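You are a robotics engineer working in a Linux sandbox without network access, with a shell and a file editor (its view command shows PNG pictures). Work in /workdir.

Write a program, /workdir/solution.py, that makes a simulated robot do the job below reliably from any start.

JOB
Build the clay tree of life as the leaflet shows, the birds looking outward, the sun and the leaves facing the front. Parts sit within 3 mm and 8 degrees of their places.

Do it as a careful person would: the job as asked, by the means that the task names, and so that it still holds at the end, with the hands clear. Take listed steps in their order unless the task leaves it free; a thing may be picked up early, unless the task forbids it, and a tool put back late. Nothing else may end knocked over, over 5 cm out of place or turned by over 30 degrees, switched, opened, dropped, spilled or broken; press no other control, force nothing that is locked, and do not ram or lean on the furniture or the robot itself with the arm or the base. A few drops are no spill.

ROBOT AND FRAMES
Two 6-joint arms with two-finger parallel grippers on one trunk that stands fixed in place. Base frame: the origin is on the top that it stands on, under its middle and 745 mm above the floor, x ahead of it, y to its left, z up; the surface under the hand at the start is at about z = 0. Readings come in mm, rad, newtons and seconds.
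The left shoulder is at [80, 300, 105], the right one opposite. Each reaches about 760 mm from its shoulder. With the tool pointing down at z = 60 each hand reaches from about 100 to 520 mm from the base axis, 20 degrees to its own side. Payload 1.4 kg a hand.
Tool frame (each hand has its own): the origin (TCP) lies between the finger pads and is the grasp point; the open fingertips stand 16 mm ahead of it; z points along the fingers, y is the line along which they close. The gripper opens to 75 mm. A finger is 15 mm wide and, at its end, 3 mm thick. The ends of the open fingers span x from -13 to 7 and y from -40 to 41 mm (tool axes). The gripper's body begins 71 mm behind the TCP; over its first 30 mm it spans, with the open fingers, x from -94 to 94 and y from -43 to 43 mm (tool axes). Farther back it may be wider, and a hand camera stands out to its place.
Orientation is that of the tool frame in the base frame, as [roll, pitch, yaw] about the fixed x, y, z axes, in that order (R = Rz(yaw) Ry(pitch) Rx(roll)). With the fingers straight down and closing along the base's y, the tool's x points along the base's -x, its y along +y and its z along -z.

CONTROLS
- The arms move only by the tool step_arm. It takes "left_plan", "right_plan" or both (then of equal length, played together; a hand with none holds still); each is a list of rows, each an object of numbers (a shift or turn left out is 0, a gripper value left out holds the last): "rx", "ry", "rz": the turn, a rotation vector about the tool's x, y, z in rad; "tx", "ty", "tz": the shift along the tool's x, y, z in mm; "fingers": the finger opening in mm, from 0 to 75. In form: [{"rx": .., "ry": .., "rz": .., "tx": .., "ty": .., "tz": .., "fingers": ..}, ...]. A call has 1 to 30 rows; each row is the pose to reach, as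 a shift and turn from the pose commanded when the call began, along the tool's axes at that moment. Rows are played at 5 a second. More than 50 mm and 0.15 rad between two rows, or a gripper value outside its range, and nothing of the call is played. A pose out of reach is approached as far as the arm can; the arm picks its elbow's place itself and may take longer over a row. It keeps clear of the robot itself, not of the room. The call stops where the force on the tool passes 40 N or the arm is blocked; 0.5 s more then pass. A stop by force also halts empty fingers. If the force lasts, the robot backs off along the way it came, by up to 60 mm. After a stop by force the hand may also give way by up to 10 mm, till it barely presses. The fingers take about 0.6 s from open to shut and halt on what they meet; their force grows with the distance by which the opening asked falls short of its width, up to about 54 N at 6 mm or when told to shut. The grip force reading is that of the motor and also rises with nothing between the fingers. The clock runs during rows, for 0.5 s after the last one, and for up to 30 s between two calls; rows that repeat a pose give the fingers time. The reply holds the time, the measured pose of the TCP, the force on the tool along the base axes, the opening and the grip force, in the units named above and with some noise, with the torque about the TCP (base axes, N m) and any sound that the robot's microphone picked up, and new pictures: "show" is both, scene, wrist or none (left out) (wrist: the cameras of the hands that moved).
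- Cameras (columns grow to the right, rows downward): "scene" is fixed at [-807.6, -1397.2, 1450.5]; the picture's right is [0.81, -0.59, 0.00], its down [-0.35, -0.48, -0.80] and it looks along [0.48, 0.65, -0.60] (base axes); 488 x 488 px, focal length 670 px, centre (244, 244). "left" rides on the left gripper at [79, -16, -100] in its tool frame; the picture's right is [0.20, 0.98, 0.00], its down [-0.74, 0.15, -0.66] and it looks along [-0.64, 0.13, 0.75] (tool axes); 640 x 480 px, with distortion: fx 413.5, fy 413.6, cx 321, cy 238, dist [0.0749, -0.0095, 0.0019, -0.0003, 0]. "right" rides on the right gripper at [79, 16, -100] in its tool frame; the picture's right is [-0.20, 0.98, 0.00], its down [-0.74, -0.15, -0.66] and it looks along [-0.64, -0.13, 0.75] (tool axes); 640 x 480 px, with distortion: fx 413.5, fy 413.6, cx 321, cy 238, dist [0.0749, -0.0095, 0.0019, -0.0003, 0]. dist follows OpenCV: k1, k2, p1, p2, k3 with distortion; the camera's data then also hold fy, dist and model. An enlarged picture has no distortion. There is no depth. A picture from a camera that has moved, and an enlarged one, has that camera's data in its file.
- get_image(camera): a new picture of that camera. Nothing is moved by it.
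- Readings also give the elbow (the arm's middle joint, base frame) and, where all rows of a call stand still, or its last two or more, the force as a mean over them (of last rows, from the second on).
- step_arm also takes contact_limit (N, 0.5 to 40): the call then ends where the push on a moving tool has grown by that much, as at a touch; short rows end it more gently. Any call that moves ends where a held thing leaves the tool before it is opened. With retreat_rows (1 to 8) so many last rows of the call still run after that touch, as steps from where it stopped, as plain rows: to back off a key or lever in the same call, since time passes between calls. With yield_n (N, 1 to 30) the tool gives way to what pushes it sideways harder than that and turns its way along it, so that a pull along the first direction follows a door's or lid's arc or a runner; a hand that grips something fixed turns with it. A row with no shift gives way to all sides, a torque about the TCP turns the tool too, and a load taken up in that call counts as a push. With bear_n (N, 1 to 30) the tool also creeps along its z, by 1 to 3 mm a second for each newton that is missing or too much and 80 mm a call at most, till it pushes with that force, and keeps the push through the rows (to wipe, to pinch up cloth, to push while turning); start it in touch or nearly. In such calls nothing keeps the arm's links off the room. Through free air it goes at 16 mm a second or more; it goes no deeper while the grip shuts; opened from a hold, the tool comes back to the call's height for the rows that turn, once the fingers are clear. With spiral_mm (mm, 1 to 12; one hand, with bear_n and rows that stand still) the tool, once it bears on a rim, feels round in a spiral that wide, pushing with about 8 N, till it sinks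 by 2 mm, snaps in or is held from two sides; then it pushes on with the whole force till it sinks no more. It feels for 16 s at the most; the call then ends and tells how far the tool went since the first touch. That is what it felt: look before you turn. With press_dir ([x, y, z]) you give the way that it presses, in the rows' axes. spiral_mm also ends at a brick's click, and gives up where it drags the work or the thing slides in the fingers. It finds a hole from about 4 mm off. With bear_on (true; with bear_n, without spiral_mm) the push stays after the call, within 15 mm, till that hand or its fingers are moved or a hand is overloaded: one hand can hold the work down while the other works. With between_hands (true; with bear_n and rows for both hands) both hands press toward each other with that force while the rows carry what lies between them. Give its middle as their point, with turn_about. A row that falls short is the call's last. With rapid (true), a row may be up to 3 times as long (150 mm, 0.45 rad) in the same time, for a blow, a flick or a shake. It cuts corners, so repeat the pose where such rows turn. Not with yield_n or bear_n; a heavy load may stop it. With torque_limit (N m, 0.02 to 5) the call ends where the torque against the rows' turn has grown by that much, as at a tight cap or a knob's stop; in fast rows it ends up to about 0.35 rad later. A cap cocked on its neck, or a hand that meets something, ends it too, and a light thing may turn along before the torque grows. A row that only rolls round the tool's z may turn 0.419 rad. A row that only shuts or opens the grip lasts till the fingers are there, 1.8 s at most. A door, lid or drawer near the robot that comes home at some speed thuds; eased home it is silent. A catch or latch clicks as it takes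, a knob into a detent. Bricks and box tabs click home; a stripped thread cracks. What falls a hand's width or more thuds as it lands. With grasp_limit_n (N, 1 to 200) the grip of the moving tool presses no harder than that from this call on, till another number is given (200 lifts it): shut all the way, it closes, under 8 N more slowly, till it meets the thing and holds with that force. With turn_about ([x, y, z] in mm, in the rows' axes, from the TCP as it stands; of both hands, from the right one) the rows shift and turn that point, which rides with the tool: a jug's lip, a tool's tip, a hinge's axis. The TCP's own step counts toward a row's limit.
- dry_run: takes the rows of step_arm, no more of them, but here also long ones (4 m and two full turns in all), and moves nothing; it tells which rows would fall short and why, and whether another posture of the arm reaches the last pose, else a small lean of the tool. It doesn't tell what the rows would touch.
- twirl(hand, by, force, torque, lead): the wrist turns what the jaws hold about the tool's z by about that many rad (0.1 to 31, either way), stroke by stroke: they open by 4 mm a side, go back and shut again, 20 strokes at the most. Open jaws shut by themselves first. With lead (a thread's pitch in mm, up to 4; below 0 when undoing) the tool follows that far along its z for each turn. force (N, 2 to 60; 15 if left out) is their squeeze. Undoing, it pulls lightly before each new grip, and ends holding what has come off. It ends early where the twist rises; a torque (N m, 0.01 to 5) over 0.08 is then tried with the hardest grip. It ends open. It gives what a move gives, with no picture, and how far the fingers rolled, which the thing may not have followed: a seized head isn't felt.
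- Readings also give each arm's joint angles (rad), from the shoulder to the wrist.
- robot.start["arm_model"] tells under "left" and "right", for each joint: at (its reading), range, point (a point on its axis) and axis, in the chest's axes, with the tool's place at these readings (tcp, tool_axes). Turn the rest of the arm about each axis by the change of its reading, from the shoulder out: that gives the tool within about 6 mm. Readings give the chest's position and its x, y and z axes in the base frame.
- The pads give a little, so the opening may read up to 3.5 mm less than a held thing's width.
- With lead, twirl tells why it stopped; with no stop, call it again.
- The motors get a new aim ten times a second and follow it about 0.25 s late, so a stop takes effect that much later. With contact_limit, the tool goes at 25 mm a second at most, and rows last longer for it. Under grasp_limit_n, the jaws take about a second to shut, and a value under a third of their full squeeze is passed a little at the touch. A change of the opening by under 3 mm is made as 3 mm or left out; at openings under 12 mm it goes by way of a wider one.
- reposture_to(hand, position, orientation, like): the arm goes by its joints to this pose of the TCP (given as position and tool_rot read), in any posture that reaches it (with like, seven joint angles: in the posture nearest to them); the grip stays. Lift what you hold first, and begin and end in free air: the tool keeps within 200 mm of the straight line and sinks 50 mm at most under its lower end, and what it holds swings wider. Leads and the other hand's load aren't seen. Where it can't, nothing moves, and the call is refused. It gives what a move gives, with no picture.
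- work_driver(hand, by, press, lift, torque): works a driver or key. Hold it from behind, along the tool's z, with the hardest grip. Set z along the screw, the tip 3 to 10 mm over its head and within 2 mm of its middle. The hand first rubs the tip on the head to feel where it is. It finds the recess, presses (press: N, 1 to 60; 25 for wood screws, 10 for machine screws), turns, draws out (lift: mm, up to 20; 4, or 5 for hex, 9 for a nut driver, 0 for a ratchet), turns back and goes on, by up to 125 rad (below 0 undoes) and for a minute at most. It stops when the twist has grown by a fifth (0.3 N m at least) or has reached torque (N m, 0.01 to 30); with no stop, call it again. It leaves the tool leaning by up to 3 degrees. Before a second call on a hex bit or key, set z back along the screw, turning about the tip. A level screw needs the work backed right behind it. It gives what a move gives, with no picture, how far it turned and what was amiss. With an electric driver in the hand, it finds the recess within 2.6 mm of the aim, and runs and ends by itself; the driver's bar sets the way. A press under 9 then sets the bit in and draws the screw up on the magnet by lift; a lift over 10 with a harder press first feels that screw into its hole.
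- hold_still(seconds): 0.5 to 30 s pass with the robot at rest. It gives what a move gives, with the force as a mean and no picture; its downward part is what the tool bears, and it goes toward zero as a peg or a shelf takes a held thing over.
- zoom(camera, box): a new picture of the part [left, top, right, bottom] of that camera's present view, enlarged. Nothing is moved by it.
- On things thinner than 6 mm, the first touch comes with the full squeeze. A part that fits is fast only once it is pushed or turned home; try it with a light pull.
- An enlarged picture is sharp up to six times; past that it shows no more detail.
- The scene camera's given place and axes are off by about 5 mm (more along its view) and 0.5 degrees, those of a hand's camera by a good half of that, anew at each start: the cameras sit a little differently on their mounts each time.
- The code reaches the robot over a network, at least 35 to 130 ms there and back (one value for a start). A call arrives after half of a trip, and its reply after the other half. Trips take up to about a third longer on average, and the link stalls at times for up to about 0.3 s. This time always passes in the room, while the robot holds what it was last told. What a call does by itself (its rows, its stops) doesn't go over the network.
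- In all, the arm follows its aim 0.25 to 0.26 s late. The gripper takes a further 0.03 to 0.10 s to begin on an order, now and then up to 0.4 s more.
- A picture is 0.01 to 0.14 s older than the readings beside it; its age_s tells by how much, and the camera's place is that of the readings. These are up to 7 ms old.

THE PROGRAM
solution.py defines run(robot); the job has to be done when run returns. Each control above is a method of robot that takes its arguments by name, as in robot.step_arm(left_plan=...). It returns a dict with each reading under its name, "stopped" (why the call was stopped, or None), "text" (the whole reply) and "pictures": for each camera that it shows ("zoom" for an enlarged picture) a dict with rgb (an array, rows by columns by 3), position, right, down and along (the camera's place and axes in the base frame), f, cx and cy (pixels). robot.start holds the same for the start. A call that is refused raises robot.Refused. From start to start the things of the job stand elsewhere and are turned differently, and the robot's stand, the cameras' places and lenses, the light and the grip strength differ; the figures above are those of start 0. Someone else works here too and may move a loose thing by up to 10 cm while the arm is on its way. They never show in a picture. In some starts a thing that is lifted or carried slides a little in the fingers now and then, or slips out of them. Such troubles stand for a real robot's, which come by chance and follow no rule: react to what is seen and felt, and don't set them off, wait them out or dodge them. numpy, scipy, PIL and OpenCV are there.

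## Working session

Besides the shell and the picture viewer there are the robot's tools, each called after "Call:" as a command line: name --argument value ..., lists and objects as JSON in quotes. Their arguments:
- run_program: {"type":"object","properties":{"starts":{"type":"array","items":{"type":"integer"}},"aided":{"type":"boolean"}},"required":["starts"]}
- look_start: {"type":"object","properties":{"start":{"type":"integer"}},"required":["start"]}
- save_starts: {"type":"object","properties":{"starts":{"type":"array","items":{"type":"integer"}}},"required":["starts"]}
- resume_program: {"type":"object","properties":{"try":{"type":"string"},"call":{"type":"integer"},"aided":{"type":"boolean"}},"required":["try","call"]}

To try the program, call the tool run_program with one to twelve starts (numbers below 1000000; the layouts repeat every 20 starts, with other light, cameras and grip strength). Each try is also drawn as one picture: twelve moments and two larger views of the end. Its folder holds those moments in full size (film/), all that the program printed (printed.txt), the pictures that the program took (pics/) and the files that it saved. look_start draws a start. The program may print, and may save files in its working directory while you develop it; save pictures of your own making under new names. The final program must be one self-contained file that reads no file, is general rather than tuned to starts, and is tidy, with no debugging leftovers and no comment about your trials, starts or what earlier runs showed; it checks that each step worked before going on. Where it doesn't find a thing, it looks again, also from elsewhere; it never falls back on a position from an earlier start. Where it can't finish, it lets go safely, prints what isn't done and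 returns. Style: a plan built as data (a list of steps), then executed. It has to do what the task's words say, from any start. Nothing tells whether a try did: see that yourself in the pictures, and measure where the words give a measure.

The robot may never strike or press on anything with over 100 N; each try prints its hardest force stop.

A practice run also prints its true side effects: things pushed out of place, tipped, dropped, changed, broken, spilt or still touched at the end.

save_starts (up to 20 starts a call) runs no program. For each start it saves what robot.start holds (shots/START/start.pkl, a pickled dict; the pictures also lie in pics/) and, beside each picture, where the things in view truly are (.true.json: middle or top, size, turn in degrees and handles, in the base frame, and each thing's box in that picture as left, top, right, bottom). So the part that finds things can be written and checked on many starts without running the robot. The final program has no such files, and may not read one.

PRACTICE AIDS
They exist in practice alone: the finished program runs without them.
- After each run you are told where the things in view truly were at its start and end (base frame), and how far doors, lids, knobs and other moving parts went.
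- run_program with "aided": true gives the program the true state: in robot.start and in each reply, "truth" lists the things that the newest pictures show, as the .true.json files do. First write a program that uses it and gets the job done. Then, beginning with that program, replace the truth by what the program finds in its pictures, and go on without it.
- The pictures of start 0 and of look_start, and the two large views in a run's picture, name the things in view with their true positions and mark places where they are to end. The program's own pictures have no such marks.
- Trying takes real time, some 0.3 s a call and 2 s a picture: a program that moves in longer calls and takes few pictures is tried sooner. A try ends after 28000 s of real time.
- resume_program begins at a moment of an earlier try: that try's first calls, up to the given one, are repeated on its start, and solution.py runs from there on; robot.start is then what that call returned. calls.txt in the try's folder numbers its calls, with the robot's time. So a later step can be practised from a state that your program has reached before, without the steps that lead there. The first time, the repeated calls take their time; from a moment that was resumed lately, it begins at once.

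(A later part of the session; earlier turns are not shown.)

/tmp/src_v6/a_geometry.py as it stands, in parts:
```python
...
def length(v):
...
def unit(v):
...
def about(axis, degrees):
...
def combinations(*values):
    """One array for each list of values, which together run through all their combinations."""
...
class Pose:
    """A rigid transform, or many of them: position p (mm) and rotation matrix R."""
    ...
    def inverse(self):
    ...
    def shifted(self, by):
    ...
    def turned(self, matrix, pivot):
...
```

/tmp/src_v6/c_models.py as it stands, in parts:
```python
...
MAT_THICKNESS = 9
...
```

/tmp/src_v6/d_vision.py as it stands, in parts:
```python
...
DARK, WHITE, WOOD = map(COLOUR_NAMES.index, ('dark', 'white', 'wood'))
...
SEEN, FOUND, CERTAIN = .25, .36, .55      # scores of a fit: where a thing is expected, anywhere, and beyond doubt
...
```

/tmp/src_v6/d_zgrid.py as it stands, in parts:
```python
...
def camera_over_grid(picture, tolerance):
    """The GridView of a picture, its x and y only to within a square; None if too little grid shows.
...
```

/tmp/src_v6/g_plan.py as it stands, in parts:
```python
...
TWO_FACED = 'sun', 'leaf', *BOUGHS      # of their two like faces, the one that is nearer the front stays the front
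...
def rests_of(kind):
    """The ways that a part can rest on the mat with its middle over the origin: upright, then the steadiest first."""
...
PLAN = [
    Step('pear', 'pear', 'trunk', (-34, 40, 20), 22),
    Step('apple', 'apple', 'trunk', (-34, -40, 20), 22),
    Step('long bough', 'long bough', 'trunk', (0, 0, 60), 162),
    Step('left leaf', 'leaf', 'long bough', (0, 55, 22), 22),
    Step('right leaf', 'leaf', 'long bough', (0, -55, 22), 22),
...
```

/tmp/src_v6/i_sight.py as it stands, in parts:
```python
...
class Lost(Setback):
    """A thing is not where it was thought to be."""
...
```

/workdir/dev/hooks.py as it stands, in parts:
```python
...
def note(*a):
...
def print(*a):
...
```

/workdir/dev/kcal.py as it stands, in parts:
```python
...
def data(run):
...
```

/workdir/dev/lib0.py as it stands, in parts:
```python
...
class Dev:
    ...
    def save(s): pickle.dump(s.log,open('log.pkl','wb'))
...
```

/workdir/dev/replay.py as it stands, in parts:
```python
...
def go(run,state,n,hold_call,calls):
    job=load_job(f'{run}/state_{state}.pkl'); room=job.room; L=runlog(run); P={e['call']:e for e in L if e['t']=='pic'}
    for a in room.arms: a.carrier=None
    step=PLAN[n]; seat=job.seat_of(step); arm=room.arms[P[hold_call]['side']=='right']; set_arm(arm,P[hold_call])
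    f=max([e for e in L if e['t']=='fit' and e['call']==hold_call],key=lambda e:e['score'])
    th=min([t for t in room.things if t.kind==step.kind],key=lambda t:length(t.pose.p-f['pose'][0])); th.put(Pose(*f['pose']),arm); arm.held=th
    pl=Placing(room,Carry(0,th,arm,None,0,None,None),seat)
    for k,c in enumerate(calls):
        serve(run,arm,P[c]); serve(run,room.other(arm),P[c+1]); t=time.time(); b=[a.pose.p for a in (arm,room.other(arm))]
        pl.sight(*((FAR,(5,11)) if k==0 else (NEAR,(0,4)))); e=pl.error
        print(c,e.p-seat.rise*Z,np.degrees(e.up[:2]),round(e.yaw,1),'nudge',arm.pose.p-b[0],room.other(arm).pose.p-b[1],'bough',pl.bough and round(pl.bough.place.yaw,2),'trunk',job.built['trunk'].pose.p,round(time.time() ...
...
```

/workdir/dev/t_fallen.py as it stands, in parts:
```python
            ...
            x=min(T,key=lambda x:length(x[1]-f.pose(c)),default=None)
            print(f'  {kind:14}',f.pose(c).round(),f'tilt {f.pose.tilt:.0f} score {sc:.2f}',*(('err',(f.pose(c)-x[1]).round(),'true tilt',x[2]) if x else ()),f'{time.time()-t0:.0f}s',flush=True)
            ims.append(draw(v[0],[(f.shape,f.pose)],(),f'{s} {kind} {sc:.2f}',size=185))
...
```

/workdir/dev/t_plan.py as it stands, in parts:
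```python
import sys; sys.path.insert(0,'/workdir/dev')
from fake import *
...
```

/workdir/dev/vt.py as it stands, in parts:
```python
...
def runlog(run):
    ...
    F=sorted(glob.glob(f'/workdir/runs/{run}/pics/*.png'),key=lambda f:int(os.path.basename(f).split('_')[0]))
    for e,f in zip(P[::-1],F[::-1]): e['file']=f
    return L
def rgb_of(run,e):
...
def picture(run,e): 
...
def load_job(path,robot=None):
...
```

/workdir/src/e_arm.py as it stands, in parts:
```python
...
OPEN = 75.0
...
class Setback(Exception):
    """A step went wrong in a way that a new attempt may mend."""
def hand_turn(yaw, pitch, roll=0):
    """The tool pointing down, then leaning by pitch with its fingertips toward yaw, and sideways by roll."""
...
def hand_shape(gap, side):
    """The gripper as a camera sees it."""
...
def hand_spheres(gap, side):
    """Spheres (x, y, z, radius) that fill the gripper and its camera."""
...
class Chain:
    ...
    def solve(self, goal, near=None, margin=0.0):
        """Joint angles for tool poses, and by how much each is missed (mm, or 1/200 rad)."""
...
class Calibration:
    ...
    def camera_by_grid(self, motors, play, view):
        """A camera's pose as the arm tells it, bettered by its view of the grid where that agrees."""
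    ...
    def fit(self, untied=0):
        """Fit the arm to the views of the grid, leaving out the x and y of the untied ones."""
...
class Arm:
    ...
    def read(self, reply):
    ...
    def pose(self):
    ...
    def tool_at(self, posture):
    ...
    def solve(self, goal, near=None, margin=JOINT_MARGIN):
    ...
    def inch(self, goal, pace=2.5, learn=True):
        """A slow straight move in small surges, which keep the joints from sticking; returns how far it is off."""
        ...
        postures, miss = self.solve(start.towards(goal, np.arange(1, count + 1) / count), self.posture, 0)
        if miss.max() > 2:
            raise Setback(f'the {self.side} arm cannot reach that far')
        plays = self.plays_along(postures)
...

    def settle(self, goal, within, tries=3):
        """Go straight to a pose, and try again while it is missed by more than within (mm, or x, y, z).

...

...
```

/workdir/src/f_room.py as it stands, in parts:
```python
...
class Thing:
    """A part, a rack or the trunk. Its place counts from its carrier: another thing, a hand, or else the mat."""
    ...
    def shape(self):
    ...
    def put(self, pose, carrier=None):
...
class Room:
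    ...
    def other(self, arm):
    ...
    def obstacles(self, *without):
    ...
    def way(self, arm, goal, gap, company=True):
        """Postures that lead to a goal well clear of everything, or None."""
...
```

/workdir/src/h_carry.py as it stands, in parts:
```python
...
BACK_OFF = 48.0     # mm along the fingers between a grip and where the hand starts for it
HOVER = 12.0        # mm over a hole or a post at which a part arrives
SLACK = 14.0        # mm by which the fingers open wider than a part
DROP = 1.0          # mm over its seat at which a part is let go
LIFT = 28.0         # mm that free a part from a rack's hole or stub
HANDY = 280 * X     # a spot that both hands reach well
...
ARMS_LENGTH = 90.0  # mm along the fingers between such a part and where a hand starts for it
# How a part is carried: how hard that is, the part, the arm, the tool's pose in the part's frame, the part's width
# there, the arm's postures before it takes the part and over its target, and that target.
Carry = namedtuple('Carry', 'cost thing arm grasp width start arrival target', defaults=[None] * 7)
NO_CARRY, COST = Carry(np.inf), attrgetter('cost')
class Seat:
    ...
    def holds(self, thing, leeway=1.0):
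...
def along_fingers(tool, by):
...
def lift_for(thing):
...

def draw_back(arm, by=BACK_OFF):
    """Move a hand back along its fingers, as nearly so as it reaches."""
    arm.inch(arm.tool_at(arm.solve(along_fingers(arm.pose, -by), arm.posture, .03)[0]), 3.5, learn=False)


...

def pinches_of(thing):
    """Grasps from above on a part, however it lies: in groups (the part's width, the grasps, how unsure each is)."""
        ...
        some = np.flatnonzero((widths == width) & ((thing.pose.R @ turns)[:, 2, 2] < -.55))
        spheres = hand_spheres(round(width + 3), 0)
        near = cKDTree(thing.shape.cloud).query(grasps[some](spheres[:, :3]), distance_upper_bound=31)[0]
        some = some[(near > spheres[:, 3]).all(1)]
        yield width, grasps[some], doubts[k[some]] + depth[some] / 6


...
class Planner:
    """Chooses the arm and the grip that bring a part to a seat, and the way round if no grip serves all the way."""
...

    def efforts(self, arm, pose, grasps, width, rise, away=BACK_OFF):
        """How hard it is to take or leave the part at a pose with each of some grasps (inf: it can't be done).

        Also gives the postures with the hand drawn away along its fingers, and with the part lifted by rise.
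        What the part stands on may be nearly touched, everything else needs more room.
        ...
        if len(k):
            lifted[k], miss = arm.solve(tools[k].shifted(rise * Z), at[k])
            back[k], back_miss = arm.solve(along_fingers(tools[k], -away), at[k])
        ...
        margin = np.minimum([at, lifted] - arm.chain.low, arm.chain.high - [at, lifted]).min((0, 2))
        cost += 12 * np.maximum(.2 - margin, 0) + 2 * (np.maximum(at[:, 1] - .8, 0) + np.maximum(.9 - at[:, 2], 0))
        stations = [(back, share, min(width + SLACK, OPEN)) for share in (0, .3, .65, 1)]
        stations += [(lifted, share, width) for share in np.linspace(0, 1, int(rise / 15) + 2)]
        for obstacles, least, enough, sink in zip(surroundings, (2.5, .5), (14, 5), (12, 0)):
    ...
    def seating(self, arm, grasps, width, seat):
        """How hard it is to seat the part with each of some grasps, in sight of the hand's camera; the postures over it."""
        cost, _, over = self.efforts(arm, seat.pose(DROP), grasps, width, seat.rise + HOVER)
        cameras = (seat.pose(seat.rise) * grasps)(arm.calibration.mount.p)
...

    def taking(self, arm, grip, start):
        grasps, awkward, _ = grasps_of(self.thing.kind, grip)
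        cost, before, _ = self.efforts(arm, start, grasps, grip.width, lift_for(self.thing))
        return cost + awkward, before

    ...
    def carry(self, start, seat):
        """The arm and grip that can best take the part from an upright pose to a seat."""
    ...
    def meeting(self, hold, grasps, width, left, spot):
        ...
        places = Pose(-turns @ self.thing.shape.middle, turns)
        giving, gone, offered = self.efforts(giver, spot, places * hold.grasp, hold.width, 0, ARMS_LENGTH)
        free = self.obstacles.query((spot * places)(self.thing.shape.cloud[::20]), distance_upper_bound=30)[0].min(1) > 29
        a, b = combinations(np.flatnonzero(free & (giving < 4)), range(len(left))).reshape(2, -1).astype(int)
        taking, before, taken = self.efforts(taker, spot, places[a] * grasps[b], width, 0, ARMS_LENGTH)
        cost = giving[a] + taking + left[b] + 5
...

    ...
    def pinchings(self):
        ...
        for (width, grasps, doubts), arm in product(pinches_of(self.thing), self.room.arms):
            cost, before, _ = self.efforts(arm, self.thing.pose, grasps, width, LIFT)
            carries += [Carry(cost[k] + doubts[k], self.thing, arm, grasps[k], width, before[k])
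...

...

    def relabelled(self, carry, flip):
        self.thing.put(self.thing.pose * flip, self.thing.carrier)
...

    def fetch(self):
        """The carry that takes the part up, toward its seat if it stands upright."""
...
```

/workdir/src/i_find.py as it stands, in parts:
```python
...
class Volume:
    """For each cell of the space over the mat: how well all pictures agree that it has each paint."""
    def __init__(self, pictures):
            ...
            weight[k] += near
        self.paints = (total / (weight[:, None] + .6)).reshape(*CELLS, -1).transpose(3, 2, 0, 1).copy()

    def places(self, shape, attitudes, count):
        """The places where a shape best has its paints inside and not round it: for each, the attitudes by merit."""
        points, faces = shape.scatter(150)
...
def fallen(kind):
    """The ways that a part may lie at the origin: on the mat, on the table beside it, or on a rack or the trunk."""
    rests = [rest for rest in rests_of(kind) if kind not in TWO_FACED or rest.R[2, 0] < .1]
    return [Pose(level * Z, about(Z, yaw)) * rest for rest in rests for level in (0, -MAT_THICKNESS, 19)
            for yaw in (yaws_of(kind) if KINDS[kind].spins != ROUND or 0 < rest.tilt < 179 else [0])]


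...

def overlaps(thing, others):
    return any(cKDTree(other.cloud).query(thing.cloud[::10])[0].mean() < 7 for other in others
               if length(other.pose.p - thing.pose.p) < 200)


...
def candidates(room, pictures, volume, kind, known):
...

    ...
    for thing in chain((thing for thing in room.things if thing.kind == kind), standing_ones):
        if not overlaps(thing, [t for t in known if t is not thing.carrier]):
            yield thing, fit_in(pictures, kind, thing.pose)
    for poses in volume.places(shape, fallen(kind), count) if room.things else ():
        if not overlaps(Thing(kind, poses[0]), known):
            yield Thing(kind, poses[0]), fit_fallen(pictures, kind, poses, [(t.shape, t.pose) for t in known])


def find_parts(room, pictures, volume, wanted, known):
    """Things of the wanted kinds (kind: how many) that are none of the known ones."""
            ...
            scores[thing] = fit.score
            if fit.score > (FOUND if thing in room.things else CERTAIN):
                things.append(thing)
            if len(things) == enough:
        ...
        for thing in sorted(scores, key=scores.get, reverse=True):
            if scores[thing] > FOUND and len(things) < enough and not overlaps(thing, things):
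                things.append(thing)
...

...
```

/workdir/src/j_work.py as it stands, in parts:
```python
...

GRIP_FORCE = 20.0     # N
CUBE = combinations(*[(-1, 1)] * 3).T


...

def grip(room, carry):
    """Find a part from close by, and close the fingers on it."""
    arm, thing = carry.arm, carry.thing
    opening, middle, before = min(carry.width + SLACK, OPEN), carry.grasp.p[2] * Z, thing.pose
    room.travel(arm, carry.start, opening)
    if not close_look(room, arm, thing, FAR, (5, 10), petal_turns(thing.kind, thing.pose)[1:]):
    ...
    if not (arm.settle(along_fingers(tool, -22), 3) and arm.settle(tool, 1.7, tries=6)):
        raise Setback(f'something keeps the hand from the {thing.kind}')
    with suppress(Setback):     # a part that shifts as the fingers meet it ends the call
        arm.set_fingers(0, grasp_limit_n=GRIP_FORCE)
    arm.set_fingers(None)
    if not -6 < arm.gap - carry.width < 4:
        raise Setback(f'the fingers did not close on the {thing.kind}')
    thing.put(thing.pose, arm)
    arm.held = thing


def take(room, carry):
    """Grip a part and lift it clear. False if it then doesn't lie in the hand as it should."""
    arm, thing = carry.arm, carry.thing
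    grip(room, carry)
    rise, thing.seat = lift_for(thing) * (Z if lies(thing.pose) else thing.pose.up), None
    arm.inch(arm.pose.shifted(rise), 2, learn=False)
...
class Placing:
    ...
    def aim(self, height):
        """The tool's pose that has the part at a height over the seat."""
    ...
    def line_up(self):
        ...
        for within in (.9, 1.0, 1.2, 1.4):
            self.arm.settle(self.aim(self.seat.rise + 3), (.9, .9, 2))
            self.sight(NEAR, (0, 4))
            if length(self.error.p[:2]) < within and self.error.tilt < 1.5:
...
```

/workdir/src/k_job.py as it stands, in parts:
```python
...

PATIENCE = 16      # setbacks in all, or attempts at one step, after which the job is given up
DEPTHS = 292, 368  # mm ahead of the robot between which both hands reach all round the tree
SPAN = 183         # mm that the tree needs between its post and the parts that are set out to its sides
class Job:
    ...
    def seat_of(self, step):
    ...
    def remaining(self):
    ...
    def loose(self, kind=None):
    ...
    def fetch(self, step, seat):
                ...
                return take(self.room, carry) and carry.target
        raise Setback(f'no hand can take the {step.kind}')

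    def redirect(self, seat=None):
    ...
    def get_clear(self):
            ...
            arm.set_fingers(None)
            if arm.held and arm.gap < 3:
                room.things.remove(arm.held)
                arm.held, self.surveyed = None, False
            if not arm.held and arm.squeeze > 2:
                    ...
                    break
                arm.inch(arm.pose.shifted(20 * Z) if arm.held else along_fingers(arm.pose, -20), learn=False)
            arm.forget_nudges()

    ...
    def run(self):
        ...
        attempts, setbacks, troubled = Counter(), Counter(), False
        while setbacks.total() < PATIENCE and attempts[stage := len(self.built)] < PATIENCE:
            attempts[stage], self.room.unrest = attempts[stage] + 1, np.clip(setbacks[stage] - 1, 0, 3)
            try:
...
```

```bash
cd /workdir; ls runs/023_start115/film | tail -3; python3 - <<'E'
from PIL import Image
import glob
F=sorted(glob.glob('/workdir/runs/023_start115/film/*'))
im=Image.open([f for f in F if f.endswith('.png')][-2]); print(im.size)
im.resize((im.size[0]*2,im.size[1]*2),Image.LANCZOS).save('/tmp/m.png')
E
grep -n "heard" runs/023_start115/log.txt | head -3; grep "found candle" runs/023_start115/log.txt | head -5; cat src/d_vision.py | sed -n 150,297p
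```

```text
09_3721s.png
10_4347s.png
11_4987s.png
(640, 400)
1001:[568] text step_arm ['heard: thud']
1674:[930] text step_arm ['heard: thud']
[60]   found candle [245.9 -341.2  -0.1] yaw 2.02 tilt 0.28
[60]   found candle [245.9 462.9 -0.3] yaw -0.97 tilt 0.23
[105]   found candle [245.9 462.9 -0.3] yaw -0.97 tilt 0.23
[105]   found candle [245.7 -341.1  0.5] yaw 3.07 tilt 0.12
[162]   found candle [245.9 462.9 -0.3] yaw -0.97 tilt 0.23
        self.normal = unit(flat[k, 1] - flat[k, 0]) @ [[0, -1], [1, 0]]
        self.uv = picture.pixels(seen(self.points))
        self.paint = self.glare = np.zeros((len(k), 2), int)
        self.keep(picture.holds(self.uv, 5) & (length(self.points - focus[0]) < focus[1]))
        if not len(self.uv):
            return
        probes = self.uv + self.normal * np.array([-.02, .02, -2, 2])[:, None, None]
        depth, face = (a.reshape(4, -1) for a in cast(picture, [(shape, pose)], probes.reshape(-1, 2)))
        z = seen(self.points)[:, 2]
        shown = depth[:2].max(0) > z - .25
        probes = self.uv + self.normal * np.array([-4, 4])[:, None, None]
        screens = [*others, *((hand, picture.camera * place) for hand, place in picture.hands)]
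        shown &= cast(picture, screens, probes.reshape(-1, 2))[0].reshape(2, -1).min(0) > z - 3
        face = face[2:].T
        self.paint = np.where(face >= 0, shape.paint[face], UNKNOWN)
        grazing = (shape.normals[face] * unit(seen.inverse().p - self.points)[:, None]).sum(-1)
        self.glare = (face >= 0) * (shape.normals[face] @ pose.R[2] > .6) * np.clip(3.2 - 5 * grazing, 0, .7)
        self.keep(shown & (self.paint.max(1) >= 0))

    def keep(self, which):
        for name in ('ends', 'share', 'points', 'normal', 'uv', 'paint', 'glare'):
            setattr(self, name, getattr(self, name)[which])

    @property
    def weight(self):
        """Creases within one paint show only where the light favours them."""
        return np.where(self.paint[:, 0] == self.paint[:, 1], .3, 1)

    def agreement(self, before, after):
        """How well the colours on the two sides of candidate edges suit each point."""
        paint = self.paint[:, None]
        like = [likeness(rgb, paint.max(2) * (paint[..., k] < 0) + paint[..., k] * (paint[..., k] >= 0))
                for k, rgb in enumerate((before, after))]
        like = [np.maximum(a, self.glare[:, None, k] * np.clip(rgb.mean(-1) / 30 - 3, 0, 1))     # tops mirror the light
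                for k, (a, rgb) in enumerate(zip(like, (before, after)))]
        plain = np.isin(paint.max(2), (WHITE, DARK))
        like = [np.where(paint[..., k] >= 0, .05 + .95 * a, 1 - np.where(plain, 0, .7) * a) for k, a in enumerate(like)]
        return like[0] * like[1]


def contrast(a, b):
    return np.sqrt(((a - b) ** 2).sum(-1)) / (a.mean(-1) + b.mean(-1) + 60)


def best_shift(picture, outline, reach):
    """The shift in the picture, within reach pixels, that lays an outline best on what is there."""
    step = max(reach / 14, 1.0)
    u, v = np.meshgrid(*[np.arange(-reach, reach + .1, step)] * 2)
    shifts = np.c_[u.ravel(), v.ravel()]
    outline.keep(slice(None, None, len(outline.uv) // 160 + 1))
    gap = outline.normal[:, None] * (1 + step)
    before, after = (picture.sample(outline.uv[:, None] + shifts + side * gap, round(step * .5, 1)) for side in (-1, 1))
    score = outline.weight @ (np.tanh(contrast(before, after) / .12) * outline.agreement(before, after))
    return shifts[np.argmax(score * (1 - .1 * (shifts ** 2).sum(1) / reach ** 2))]


def find_edges(picture, outline, reach):
    """For each point of an outline: how far along its normal the edge is, and how surely."""
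    steps = np.arange(-int(reach) - 4, int(reach) + 5)
    line = outline.uv[:, None] + outline.normal[:, None] * steps[:, None]
    along = (outline.normal @ [[0, 1], [-1, 0]])[:, None]
    rgb = sum(picture.sample(line + k * along, .7) for k in (-1, 0, 1)) / 3
    slope = np.sqrt(((rgb[:, 2:] - rgb[:, :-2]) ** 2).sum(-1))[:, 1:-1]
    left, middle, right = slope[:, :-2], slope[:, 1:-1], slope[:, 2:]
    before, after = rgb[:, :-6], rgb[:, 6:]
    strength = np.tanh(contrast(rgb[:, 1:-5], rgb[:, 5:-1]) / .09) * outline.agreement(before, after)
    strength *= (middle >= left) & (middle > right) & picture.holds(line[:, 3:-3], 3)
    offset = steps[3:-3] + .5 * (left - right) / np.minimum(left - 2 * middle + right, -1e-6)
    best = (np.arange(len(rgb)), np.argmax(strength * np.exp(-.5 * (steps[3:-3] / reach) ** 2), 1))
    return np.clip(offset[best], -reach - 1, reach + 1), strength[best] * outline.weight


def edge_slopes(picture, outline, pose, pivot):
    """How the points of an outline move along their normals as the thing shifts, and turns about a point of it."""
    local = picture.camera.inverse()(pose(outline.points))
    n = outline.normal * picture.focal / local[:, 2:]
    push = np.c_[n, -(n * local[:, :2]).sum(1) / local[:, 2]] @ picture.camera.R.T
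    return np.c_[push, np.cross((outline.points - pivot) @ pose.R.T, push)]


class Fit:
    """The pose in which a shape agrees best with some pictures.

    spread holds the doubt about the guess: mm along, then degrees about, the world's axes.
    score tells what share of the outline was found where it belongs, and count how many of its points were in view.
    sharpness tells how firmly the pixels hold the pose against nudges about pivot, the middle of focus.
    """

    def __init__(self, pictures, shape, guess, spread, others=(), search=4.0, focus=WHOLE):
        self.pose, self.pivot, self.score, self.count, self.scores = guess, focus[0], 0.0, 0, np.zeros(len(pictures))
        prior, pivot = np.diag(in_radians(spread) ** -2), focus[0]

        def outlines():
            return [Outline(picture, shape, self.pose, others, focus) for picture in pictures]

        if search:
            self.shift_into_place(pictures, outlines(), search, prior[:3, :3])
        for reach in (9, 6, 4, 3, 2):
            used = [(k, p, o) for k, (p, o) in enumerate(zip(pictures, outlines())) if len(o.uv) > 8]
            if not used:
                return
            offset, sure = np.concatenate([find_edges(p, o, reach) for _, p, o in used], axis=1)
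            slopes = np.concatenate([edge_slopes(p, o, self.pose, pivot) for _, p, o in used])
            share = np.concatenate([np.full(len(o.uv), min(1, 60 / len(o.uv))) for *_, o in used])
            drift, step = self.pose.step_from(guess, pivot), np.zeros(6)
            for scale in reach * np.array([.6, .4, .3, .25, .25]):
                weighted = slopes.T * sure * share / (scale + (offset - slopes @ step) ** 2 / scale) ** 2
                step = np.linalg.solve(weighted @ slopes + prior, weighted @ offset - prior @ drift)
            self.pose = self.pose.nudged(step, self.pose(pivot))
        found = np.minimum(sure * 2, 1) * np.exp(-.5 * ((offset - slopes @ step) / 1.2) ** 2)
        possible = np.minimum(np.concatenate([o.weight for *_, o in used]) * 2, 1)
        source = np.concatenate([np.full(len(o.uv), k) for k, _, o in used])
        self.scores = np.bincount(source, found, len(pictures)) / (np.bincount(source, possible, len(pictures)) + 3)
        self.score, self.count = found.sum() / (possible.sum() + 3), len(sure)
        self.sharpness, self.middle = weighted @ slopes, self.pose(np.vstack([o.points for *_, o in used]).mean(0))

    def shift_into_place(self, pictures, outlines, search, prior):
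        information, pull = prior.copy(), np.zeros(3)
        for picture, outline in zip(pictures, outlines):
            if len(outline.uv) > 8:
                middle = picture.camera.inverse()(self.pose(outline.points.mean(0)))
                scale = picture.focal[0] / middle[2]
                slopes = np.c_[np.eye(2), -middle[:2] / middle[2]] @ picture.camera.R.T
                information += 4 * slopes.T @ slopes
                pull += 4 * slopes.T @ best_shift(picture, outline, search * scale) / scale
        self.pose = self.pose.shifted(np.linalg.solve(information, pull))


def best_fit(pictures, shape, tries, spread, others=(), focus=WHOLE):
    """The best fit from some (guess, search), the likeliest first, tried until one is certain."""
    fits = []
    for guess, search in tries:
        fits.append(Fit(pictures, shape, guess, spread, others, search, focus))
        if fits[-1].score > CERTAIN:
            break
    return fits[np.argmax([fit.score * (1 - .03 * k) for k, fit in enumerate(fits)])]


def hunt(pictures, shape, pose, others=(), rounds=30):
    """The best fit of a thing that may have turned a good deal: from poses strewn round the best one so far."""
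    chance, spread, fits = np.random.default_rng(0), np.array([3, 3, 3, 8, 8, 8]), []
    for k in range(rounds):
        best = max(fits, key=SCORE).pose if k % 3 else pose
        guess = best.nudged(chance.normal(0, bool(k), 6) * in_radians(spread) * [0, 0, 0, 1, 1, 1], best(shape.middle))
        fits.append(Fit(pictures, shape, guess, spread, others, 7, (shape.middle, np.inf)))
    return max(fits, key=SCORE)
```

View /tmp/m.png

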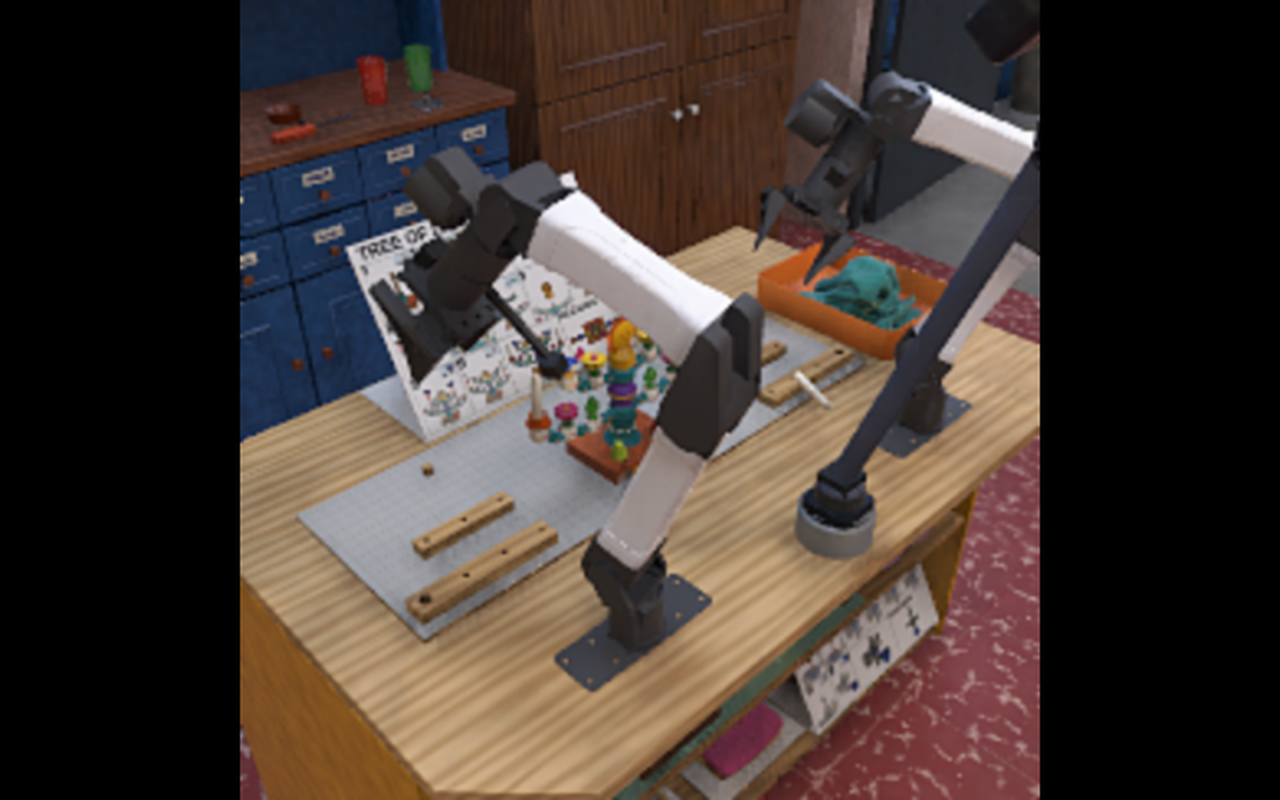

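```bash
cd /workdir; cp -r src /tmp/src_v7; cat > /tmp/e2.py <<'E'
import sys; sys.path.insert(0,'/workdir/dev'); from ed import rep
rep('e_arm','''        if miss.max() > 2:
''','''        if miss.max() > 5:
''','''    def settle(self, goal, within, tries=3):''','''    def edge_toward(self, goal):
        """Move straight to the pose nearest to a goal that the arm reaches."""
        self.inch(self.tool_at(self.solve(goal, self.posture, .03)[0]), 3.5, learn=False)

    def settle(self, goal, within, tries=3):''')
rep('h_carry','''def draw_back(arm, by=BACK_OFF):
    """Move a hand back along its fingers, as nearly so as it reaches."""
    arm.inch(arm.tool_at(arm.solve(along_fingers(arm.pose, -by), arm.posture, .03)[0]), 3.5, learn=False)
''','''def draw_back(arm, by=BACK_OFF):
    arm.edge_toward(along_fingers(arm.pose, -by))
''',
'''        spheres = hand_spheres(round(width + 3), 0)
        near = cKDTree(thing.shape.cloud).query(grasps[some](spheres[:, :3]), distance_upper_bound=31)[0]
        some = some[(near > spheres[:, 3]).all(1)]
        yield width, grasps[some], doubts[k[some]] + depth[some] / 6
''','''        some = some[clear_of(thing, grasps[some], width + 3)]
        yield width, grasps[some], doubts[k[some]] + depth[some] / 6
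''',
'''def pinches_of(thing):''','''def clear_of(thing, grasps, gap):
    """Which of some poses in a part's frame keep the hand out of it."""
    spheres = hand_spheres(round(gap), 0)
    near = cKDTree(thing.shape.cloud).query(grasps(spheres[:, :3]), distance_upper_bound=31)[0]
    return (near > spheres[:, 3]).all(1)


def pokes_at(thing, heading):
    """Poses in a part's frame that have the shut fingertips just over the mat, ready to push it along a heading."""
    turns, spheres = hand_turn(*combinations(range(0, 360, 30), (0, 20, 40), range(-54, 55, 18))), hand_spheres(SHUT, 0)
    middle = thing.pose(thing.shape.middle)
    tips = middle - heading * (((middle - thing.cloud) @ heading).max() + 6) - turns @ [0, 0, 14.5]
    tips[:, 2] = 2 - (turns[:, 2] @ spheres[:20, :3].T - spheres[:20, 3]).min(1)
    pokes = thing.pose.inverse() * Pose(tips, turns)
    return pokes[np.all([clear_of(thing, along_fingers(pokes, -back), SHUT + 2) for back in (0, 12, 28)], 0)]


def pinches_of(thing):''',
'''DROP = 1.0 ''','''SHUT = 2            # mm between fingers that are to push
DROP = 1.0 ''',
'''    def efforts(self, arm, pose, grasps, width, rise, away=BACK_OFF):''','''    def efforts(self, arm, pose, grasps, width, way, away=BACK_OFF):''',
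'''and with the part lifted by rise.''','''and with the part moved by way.''',
'''tools[k].shifted(rise * Z), at[k])''','''tools[k].shifted(way), at[k])''',
'''np.linspace(0, 1, int(rise / 15) + 2)''','''np.linspace(0, 1, int(length(way) / 15) + 2)''',
'''        cost += 12 * np.maximum(.2 - margin, 0) + 2 * (np.maximum(at[:, 1] - .8, 0) + np.maximum(.9 - at[:, 2], 0))
''','''        stretch = np.interp(np.minimum(at, lifted)[:, 2], (.3, .7, .9), (4.4, .4, 0))
        cost += 12 * np.maximum(.2 - margin, 0) + 2 * np.maximum(at[:, 1] - .8, 0) + stretch
''',
'''grasps, width, seat.rise + HOVER)''','''grasps, width, (seat.rise + HOVER) * Z)''',
'''grip.width, lift_for(self.thing))''','''grip.width, lift_for(self.thing) * Z)''',
'''hold.width, 0, ARMS_LENGTH)''','''hold.width, 0 * Z, ARMS_LENGTH)''',
'''grasps[b], width, 0, ARMS_LENGTH)''','''grasps[b], width, 0 * Z, ARMS_LENGTH)''',
'''grasps, width, LIFT)''','''grasps, width, LIFT * Z)''',
'''    def relabelled(self, carry, flip):''','''    def shove(self):
        """A carry that only pushes the part over the mat, to where there is more room round it."""
        thing, carries = self.thing, [NO_CARRY]
        cloud, footprints, spots = thing.cloud[::5], cKDTree(self.obstacles.data[:, :2]), cKDTree(self.room.spots)

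        def hardship(way):
            middle = (cloud.mean(0) + way) * [1, 1, 0]
            tight = np.maximum(45 - footprints.query((cloud + way)[:, :2])[0], 0).mean()
            return tight / 2 + length(middle - HANDY) / 40 + max(spots.query(middle)[0] - 22, 0) / 2

        for heading in about(Z, np.arange(0, 360, 30)) @ X if cloud[:, 2].min() > -.6 * MAT_THICKNESS else ():
            pokes = pokes_at(thing, heading)
            for reach, arm in product((25, 40, 60), self.room.arms):
                passed = cloud + np.arange(10, reach + 1, 5)[:, None, None] * heading
                gain = hardship(0) - hardship(reach * heading)
                if gain > 1 and len(pokes.p) and self.obstacles.query(passed)[0].min() > 3:
                    cost, before, _ = self.efforts(arm, thing.pose, pokes, SHUT, (reach + 5) * heading)
                    carries.append(Carry(cost.min() - gain, thing, arm, pokes[cost.argmin()], SHUT, before[cost.argmin()],
                                         target=(reach + 5) * heading))
        return min(carries, key=COST)

    def relabelled(self, carry, flip):''',
'''there, the arm's postures before it takes the part and over its target, and that target.''',
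'''there, the arm's postures before it takes the part and over its target, and that target: a seat, the other hand's
# carry, or the shift by which the part is only pushed.''')
rep('j_work','''def grip(room, carry):
    """Find a part from close by, and close the fingers on it."""
    arm, thing = carry.arm, carry.thing
    opening, middle, before = min(carry.width + SLACK, OPEN), carry.grasp.p[2] * Z, thing.pose
''','''def reach_for(room, carry, opening):
    """Find a part from close by, and bring the fingers to it."""
    arm, thing = carry.arm, carry.thing
    middle, before = carry.grasp.p[2] * Z, thing.pose
''','''        raise Setback(f'something keeps the hand from the {thing.kind}')
''','''        raise Setback(f'something keeps the hand from the {thing.kind}')


def shove(room, carry):
    arm, thing = carry.arm, carry.thing
    reach_for(room, carry, SHUT)
    arm.inch(arm.pose.shifted(carry.target), learn=False)
    thing.put(thing.pose.shifted(carry.target))
    draw_back(arm)


def grip(room, carry):
    arm, thing = carry.arm, carry.thing
    reach_for(room, carry, min(carry.width + SLACK, OPEN))
''','''    if not -6 < arm.gap - carry.width < 4:''','''    if not max(EMPTY, carry.width / 2) < arm.gap < carry.width + 6:''',
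'''GRIP_FORCE = 20.0     # N
''','''GRIP_FORCE = 20.0     # N
EMPTY = 2.0           # mm of opening under which the fingers hold nothing
''',
'''            self.arm.settle(self.aim(self.seat.rise + 3), (.9, .9, 2))
''','''            if not self.arm.settle(self.aim(self.seat.rise + 3), (.9, .9, 2)):
                raise Lost(f'something keeps the {self.thing.kind} from its seat')
''')
rep('k_job','''PATIENCE = 16      # setbacks in all, or attempts at one step, after which the job is given up
''','''PATIENCE = 10      # setbacks at one step after which the job is given up; twice as many attempts, or setbacks in all
''','''        while setbacks.total() < PATIENCE and attempts[stage := len(self.built)] < PATIENCE:
''','''        while max(2 * setbacks[stage := len(self.built)], attempts[stage], setbacks.total()) < 2 * PATIENCE:
''','''        raise Setback(f'no hand can take the {step.kind}')
''','''        carry = Planner(self.room, parts[0], seat).shove()
        if carry.arm:
            shove(self.room, carry)
        raise Lost(f'no hand could take the {step.kind} where it lay')
''','''            if arm.held and arm.gap < 3:
                room.things.remove(arm.held)
''','''            if arm.held and arm.gap < EMPTY:
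                arm.held.put(self.seat_of(self.remaining()[0]).pose())      # the first place to look for it
''','''                arm.inch(arm.pose.shifted(20 * Z) if arm.held else along_fingers(arm.pose, -20), learn=False)
''','''                arm.edge_toward(arm.pose.shifted(20 * Z) if arm.held else along_fingers(arm.pose, -20))
''')
rep('i_find','''    rests = [rest for rest in rests_of(kind) if kind not in TWO_FACED or rest.R[2, 0] < .1]
''','''    rests = [rest for rest in rests_of(kind) if kind not in TWO_FACED or rest.R[2, 0] < .1]
    if kind == 'candle':      # long enough to lean on a rack
        rests += [rests[1].turned(about(Y, lean), 0 * Z).shifted(10 * Z) for lean in (12, 24)]
''','''            if fit.score > (FOUND if thing in room.things else CERTAIN):
''','''            if fit.score > (FOUND if thing in room.things else CERTAIN) and has_room(thing, things):
''','''and len(things) < enough and not overlaps(thing, things):''','''and len(things) < enough and has_room(thing, things):''',
'''def overlaps(thing, others):
    return any(cKDTree(other.cloud).query(thing.cloud[::10])[0].mean() < 7 for other in others
               if length(other.pose.p - thing.pose.p) < 200)
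''','''def has_room(thing, others):
    """Whether a thing can be where it is thought to be: neither in the table nor in one of some others."""
    near = [other for other in others if other is not thing.carrier and length(other.pose.p - thing.pose.p) < 200]
    return thing.cloud[:, 2].min() > -MAT_THICKNESS - 8 and all(
        cKDTree(other.cloud).query(thing.cloud[::10])[0].mean() > 7 for other in near)
''','''        if not overlaps(thing, [t for t in known if t is not thing.carrier]):''','''        if has_room(thing, known):''',
'''        if not overlaps(Thing(kind, poses[0]), known):''','''        if has_room(Thing(kind, poses[0]), known):''')
E
python3 /tmp/e2.py; grep -n "overlaps" src/*.py dev/*.py | head; sed -n 1,127p src/a_geometry.py | grep -n "def \|import"; cat > /tmp/a.py <<'E'
exec(open('/workdir/dev/vt.py').read())
for r in rests_of('candle'): print(r.p,r.tilt,r.up)
print(hand_spheres(2,0)[:22])
E
dev/py /tmp/a.py
```

```text
1:from collections import Counter, namedtuple
2:from contextlib import suppress
3:from copy import copy
4:from functools import cache, cached_property, lru_cache
5:from itertools import chain, islice, product, repeat, tee
6:from operator import attrgetter
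8:import cv2
9:import numpy as np
10:from scipy.optimize import least_squares
11:from scipy.spatial import cKDTree
12:from scipy.spatial.distance import cdist
13:from scipy.spatial.transform import Rotation
20:def length(v):
24:def unit(v):
29:def turn(vector):
34:def turn_vector(matrix):
38:def about(axis, degrees):
42:def turn_onto(a, b):
48:def angle_between(a, b):
52:def wrap(value, period):
56:def rotated(matrix, vector):
60:def in_radians(spread):
65:def combinations(*values):
73:    def __init__(self, p=(0, 0, 0), R=np.eye(3)):
77:    def from_axes(cls, p, axes):
80:    def __mul__(self, other):
83:    def __call__(self, points):
87:    def __getitem__(self, index):
90:    def inverse(self):
94:    def shifted(self, by):
97:    def turned(self, matrix, pivot):
100:    def nudged(self, step, pivot):
104:    def step_from(self, other, point):
108:    def towards(self, other, shares):
112:    def angle_to(self, other):
116:    def up(self):
120:    def yaw(self):
124:    def tilt(self):
[-0. -0.  0.] 0.0 [0. 0. 1.]
[-36.99  -0.     7.  ] 89.99999999999999 [1. 0. 0.]
[[ -4.7    2.49  14.5    1.49]
 [ -4.7   -2.49  14.5    1.49]
 [ -1.79   2.49  14.5    1.49]
 [ -1.79  -2.49  14.5    1.49]
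 [  1.11   2.49  14.5    1.49]
 [  1.11  -2.49  14.5    1.49]
 [  4.02   2.49  14.5    1.49]
 [  4.02  -2.49  14.5    1.49]
 [ -8.11   2.64  10.5    1.64]
 [ -8.11  -2.64  10.5    1.64]
 [ -5.     2.64  10.5    1.64]
 [ -5.    -2.64  10.5    1.64]
 [ -1.9    2.64  10.5    1.64]
 [ -1.9   -2.64  10.5    1.64]
 [  1.21   2.64  10.5    1.64]
 [  1.21  -2.64  10.5    1.64]
 [  4.31   2.64  10.5    1.64]
 [  4.31  -2.64  10.5    1.64]
 [-11.94   2.81   6.     1.81]
 [-11.94  -2.81   6.     1.81]
 [ -8.63   2.81   6.     1.81]
 [ -8.63  -2.81   6.     1.81]]
```

```bash
cd /workdir; python3 - <<'E'
import sys; sys.path.insert(0,'/workdir/dev'); from ed import rep
rep('k_job','''                arm.held.put(self.seat_of(self.remaining()[0]).pose())      # the first place to look for it
''','''                seat = self.seat_of(self.remaining()[0])
                arm.held.put(seat.pose(), seat.support)      # the first place to look for it
''')
s=open('/workdir/dev/hooks.py').read()
s+='''_shove=shove
def shove(room,c):
    g=c.thing.pose*c.grasp; note('SHOVE',c.thing.kind,c.thing.pose.p,c.arm.side,'by',c.target,'tip',g(14.5*Z),'along',g.up*100,'cost',c.cost); _shove(room,c)
_adv=Job.advance
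def advance(self):
    if time.time()-T0>9000: raise RuntimeError('dev time limit')
    return _adv(self)
Job.advance=advance
'''
open('/workdir/dev/hooks.py','w').write(s)
E
cat > /tmp/a.py <<'E'
exec(open('/workdir/dev/vt.py').read())
for st in ('023_start108/state_c296.pkl','023_start114/state_c678.pkl','023_start109/state_c284.pkl'):
    job=load_job(st); step=job.remaining()[0]; seat=job.seat_of(step); t=job.loose(step.kind)[0]
    print(st,t.pose.p,t.pose.tilt,job.built['trunk'].pose.p)
    for _ in range(3):
        t0=time.time(); c=Planner(job.room,t,seat).shove()
        if not c.arm: print(' no shove'); break
        g=t.pose*c.grasp; print(' ',c.arm.side,c.target,'tip',g(14.5*Z),'along',g.up,'y',g.R[:,1],round(c.cost,1),f'{time.time()-t0:.0f}s')
        t.put(t.pose.shifted(c.target-5*unit(c.target))); t0=time.time(); c=Planner(job.room,t,seat).fetch(); print('  fetch',c.cost,f'{time.time()-t0:.0f}s')
        if c.arm: break
E
dev/py /tmp/a.py
```

```text
023_start108/state_c296.pkl [364.61 188.19   6.2 ] 93.22397614454805 [353.09  95.75  -0.  ]
 no shove
023_start114/state_c678.pkl [354.86 211.46  40.5 ] 178.99028449269326 [352.78  95.67  -0.  ]
 no shove
023_start109/state_c284.pkl [ 153.59 -301.28   -2.83] 91.9485410389575 [332.97 115.58  -0.  ]
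 no shove
```

```bash
cd /workdir; cat > dev/t_refind.py <<'E'
# t_refind.py RUN STATE first last kind [seat]: redo find_parts on a logged survey
exec(open('/workdir/dev/vt.py').read())
run,state,a,b,kind=sys.argv[1:6]
job=load_job(f'{run}/state_{state}.pkl'); L=runlog(run); room=job.room
pics=[]
for e in L:
    if e['t']=='pic' and int(a)<=e['call']<=int(b):
        arm=room.arms[e['side']=='right']; p=picture(run,e)
        p.camera=arm.calibration.camera_by_grid(e['motors'],e['play'],camera_over_grid(p,.03)); p.hands=[(hand_shape(OPEN,arm.sign),arm.calibration.mount.inverse())]; pics.append(p)
print(len(pics),'pictures'); t0=time.time(); vol=Volume(pics)
for t in job.loose(kind)[int(sys.argv[6]):]: room.things.remove(t)
seat=job.seat_of(job.remaining()[0]); t=Thing(kind,Pose()); t.put(seat.pose(),seat.support); room.things.append(t)
known=[t for t in room.things if t.kind!=kind or t in job.built.values()]
wanted=Counter(s.kind for s in PLAN)-Counter(t.kind for t in known); print(wanted)
_c=candidates
def candidates(*a):
    for th,f in _c(*a):
        if f.score>.2: print('  ',f.pose.p,round(float(f.pose.tilt)),round(f.score,2))
        yield th,f
for t in find_parts(room,pics,vol,wanted,known): print('found',t.kind,t.pose.p,t.pose.tilt,seat.holds(t))
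print(time.time()-t0)
E
(dev/py t_refind.py 023_start110 c346 280 346 "pink flower" 1 > /tmp/o1 2>&1 &  dev/py t_refind.py 023_start115 c999 932 999 candle 0 > /tmp/o2 2>&1; wait); cat /tmp/o1 /tmp/o2
```

```text
28 pictures
Counter({'pink flower': 2})
   [144.19 588.4   37.  ] 28 0.22
133.8638300895691
28 pictures
Counter({'candle': 1})
   [221.64 483.01   0.09] 1 0.23
   [ 217.46 -305.25   -0.65] 1 0.37
   [ 217.58 -333.52   -0.96] 1 0.36
   [252.05 483.33   0.09] 1 0.22
   [526.46 -17.31   0.76] 87 0.41
   [531.23 -59.41  -3.53] 90 0.42
   [519.93 228.01  -3.18] 92 0.3
   [219.04 278.93   5.23] 91 0.31
   [516.12   9.62   3.61] 94 0.35
   [ 529.32 -116.06   -2.  ] 89 0.36
   [518.71 -84.7   -1.13] 90 0.33
   [521.48 264.79  -5.54] 91 0.32
   [516.77 204.86   2.72] 92 0.26
   [ 217.79 -139.42   -2.94] 90 0.44
   [ 515.56 -161.83    4.54] 97 0.28
   [527.03  22.96   6.11] 87 0.38
   [218.   244.79  -0.81] 85 0.33
   [217.74 299.99  -0.96] 89 0.26
   [528.17  66.     7.13] 98 0.42
   [516.68  47.61   2.06] 89 0.35
   [516.02  72.17   3.35] 93 0.38
   [516.06  95.76   3.45] 91 0.22
   [ 217.67 -281.93    1.91] 87 0.35
   [ 217.6  -281.88    0.07] 86 0.33
   [524.53 272.37  11.6 ] 102 0.39
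   [217.76 321.82  -1.33] 90 0.34
   [217.88 223.4   -0.34] 90 0.31
   [ 217.81 -122.04   -0.15] 91 0.39
   [ 217.89 -239.05   -1.79] 86 0.35
   [217.84 157.77  -0.62] 90 0.29
   [217.8   61.41  -0.99] 90 0.26
   [ 217.5  -367.91    1.86] 89 0.34
   [ 217.78 -160.62   -2.33] 91 0.39
found candle [ 217.79 -139.42   -2.94] 90.07551192811775 False
400.65059208869934
```

```bash
cd /workdir; python3 - <<'E'
import sys; sys.path.insert(0,'/workdir/dev'); from ed import rep
rep('a_geometry','from scipy.optimize','from scipy.ndimage import median_filter\nfrom scipy.optimize')
rep('i_find','''transpose(3, 2, 0, 1).copy()
''','''transpose(3, 2, 0, 1).copy()
        for axis in (1, 2):     # the white edges of mat and leaflet are far longer than a candle
            self.paints[WHITE] -= median_filter(self.paints[WHITE], np.where(np.arange(3) == axis, 45, 1))
''')
s=open('/workdir/dev/vt.py').read()
s=s.replace("    for e,f in zip(P[::-1],F[::-1]): e['file']=f\n","    for e,f in zip(P,F[3:]): e['file']=f\n")
open('/workdir/dev/vt.py','w').write(s)
E
ls runs/023_start110/pics/*.png | head -5; cat > /tmp/a.py <<'E'
exec(open('/workdir/dev/vt.py').read())
for st in ('023_start108/state_c296.pkl','023_start114/state_c678.pkl'):
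    job=load_job(st); step=job.remaining()[0]; seat=job.seat_of(step); t=job.loose(step.kind)[0]; P=Planner(job.room,t,seat)
    cloud, footprints, spots = t.cloud[::5], cKDTree(P.obstacles.data[:, :2]), cKDTree(job.room.spots)
    def hardship(way):
            middle = (cloud.mean(0) + way) * [1, 1, 0]
            tight = np.maximum(45 - footprints.query((cloud + way)[:, :2])[0], 0).mean()
            return tight / 2 + length(middle - HANDY) / 40 + max(spots.query(middle)[0] - 22, 0) / 2
    print(st,cloud.min(0),cloud.max(0))
    for h in about(Z, np.arange(0, 360, 30)) @ X:
        pokes=pokes_at(t,h); out=[]
        for reach in (25,40,60):
            passed = cloud + np.arange(10, reach + 1, 5)[:, None, None] * h
            out.append((round(float(hardship(0)-hardship(reach*h)),1),round(float(P.obstacles.query(passed)[0].min())),int(np.isfinite(P.efforts(job.room.arms[0],t.pose,pokes,SHUT,(reach+5)*h)[0]).sum())))
        print(h,len(pokes.p),out)
E
dev/py /tmp/a.py
```

```text
runs/023_start110/pics/000_left.png
runs/023_start110/pics/000_right.png
runs/023_start110/pics/000_scene.png
runs/023_start110/pics/008_left.png
runs/023_start110/pics/010_left.png
023_start108/state_c296.pkl [339.15 177.23  -0.57] [373.46 212.09  12.94]
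[1. 0. 0.] 216 [(5.6, 16, 0), (11.1, 16, 0), (17.0, 16, 0)]
[0.87 0.5  0.  ] 180 [(4.8, 22, 0), (11.1, 22, 0), (17.1, 22, 0)]
[0.5  0.87 0.  ] 179 [(2.0, 25, 0), (3.8, 12, 0), (6.4, 1, 0)]
[0. 1. 0.] 233 [(-0.4, 22, 0), (-0.9, 7, 0), (-1.6, 1, 0)]
[-0.5   0.87  0.  ] 219 [(1.6, 25, 0), (2.9, 16, 0), (4.9, 6, 0)]
[-0.87  0.5   0.  ] 196 [(4.6, 22, 0), (10.5, 22, 0), (14.1, 19, 0)]
[-1.  0.  0.] 230 [(5.4, 16, 0), (12.2, 16, 0), (17.4, 16, 0)]
[-0.87 -0.5   0.  ] 146 [(4.6, 4, 0), (7.7, 1, 0), (4.4, 0, 0)]
[-0.5  -0.87  0.  ] 142 [(2.3, 1, 0), (2.4, 1, 0), (0.9, 0, 0)]
[-0. -1.  0.] 182 [(0.5, 1, 0), (0.5, 1, 0), (0.7, 0, 0)]
[ 0.5  -0.87  0.  ] 198 [(1.5, 1, 0), (1.1, 1, 0), (0.3, 1, 0)]
[ 0.87 -0.5   0.  ] 187 [(3.9, 4, 0), (5.7, 1, 0), (5.4, 0, 0)]
023_start114/state_c678.pkl [333.63 190.25   0.27] [375.62 232.19  40.77]
[1. 0. 0.] 91 [(5.8, 27, 0), (12.3, 27, 0), (18.4, 27, 0)]
[0.87 0.5  0.  ] 89 [(4.2, 17, 0), (9.4, 15, 0), (15.9, 15, 0)]
[0.5  0.87 0.  ] 89 [(1.2, 5, 0), (2.6, 1, 0), (6.3, 1, 0)]
[0. 1. 0.] 93 [(-0.9, 3, 0), (-1.5, 1, 0), (-1.8, 0, 0)]
[-0.5   0.87  0.  ] 90 [(0.4, 6, 0), (1.4, 1, 0), (3.9, 0, 0)]
[-0.87  0.5   0.  ] 90 [(3.1, 15, 0), (7.8, 12, 0), (9.9, 8, 0)]
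[-1.  0.  0.] 92 [(4.7, 27, 0), (11.2, 27, 0), (17.3, 27, 0)]
[-0.87 -0.5   0.  ] 89 [(3.6, 17, 0), (7.6, 10, 0), (9.8, 1, 0)]
[-0.5  -0.87  0.  ] 88 [(1.4, 8, 0), (2.6, 1, 0), (2.4, 0, 0)]
[-0. -1.  0.] 91 [(0.4, 5, 0), (1.0, 0, 0), (0.7, 0, 0)]
[ 0.5  -0.87  0.  ] 89 [(2.0, 8, 0), (2.7, 0, 0), (2.0, 0, 0)]
[ 0.87 -0.5   0.  ] 89 [(4.3, 17, 0), (8.2, 10, 0), (10.1, 1, 0)]
```

```bash
cd /workdir; (dev/py t_refind.py 023_start110 c346 280 346 "pink flower" 1 > /tmp/o1 2>&1 &  dev/py t_refind.py 023_start115 c999 932 999 candle 0 > /tmp/o2 2>&1; wait); cat /tmp/o1 /tmp/o2
```

```text
28 pictures
Counter({'pink flower': 2})
   [ 330.37 -187.68   17.82] 1 0.73
   [331.58 175.48  91.33] 0 0.76
found pink flower [ 330.37 -187.68   17.82] 0.9917140600559825 False
found pink flower [331.58 175.48  91.33] 0.1827737685848786 True
4.245487213134766
28 pictures
Counter({'candle': 1})
   [221.64 483.01   0.09] 1 0.23
   [254.09 483.38  -0.12] 1 0.23
   [ 264.05 -332.66    0.07] 1 0.25
   [307.52 -10.08  -1.  ] 0 0.29
   [270.12 466.98   0.28] 0 0.27
   [ 217.46 -305.25   -0.65] 1 0.37
   [231.78 127.69  -0.15] 0 0.3
   [301.17 156.23   0.16] 1 0.24
   [ 239.09 -217.47   33.53] 121 0.86
found candle [ 239.09 -217.47   33.53] 121.00938556279431 False
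29.424027681350708
```

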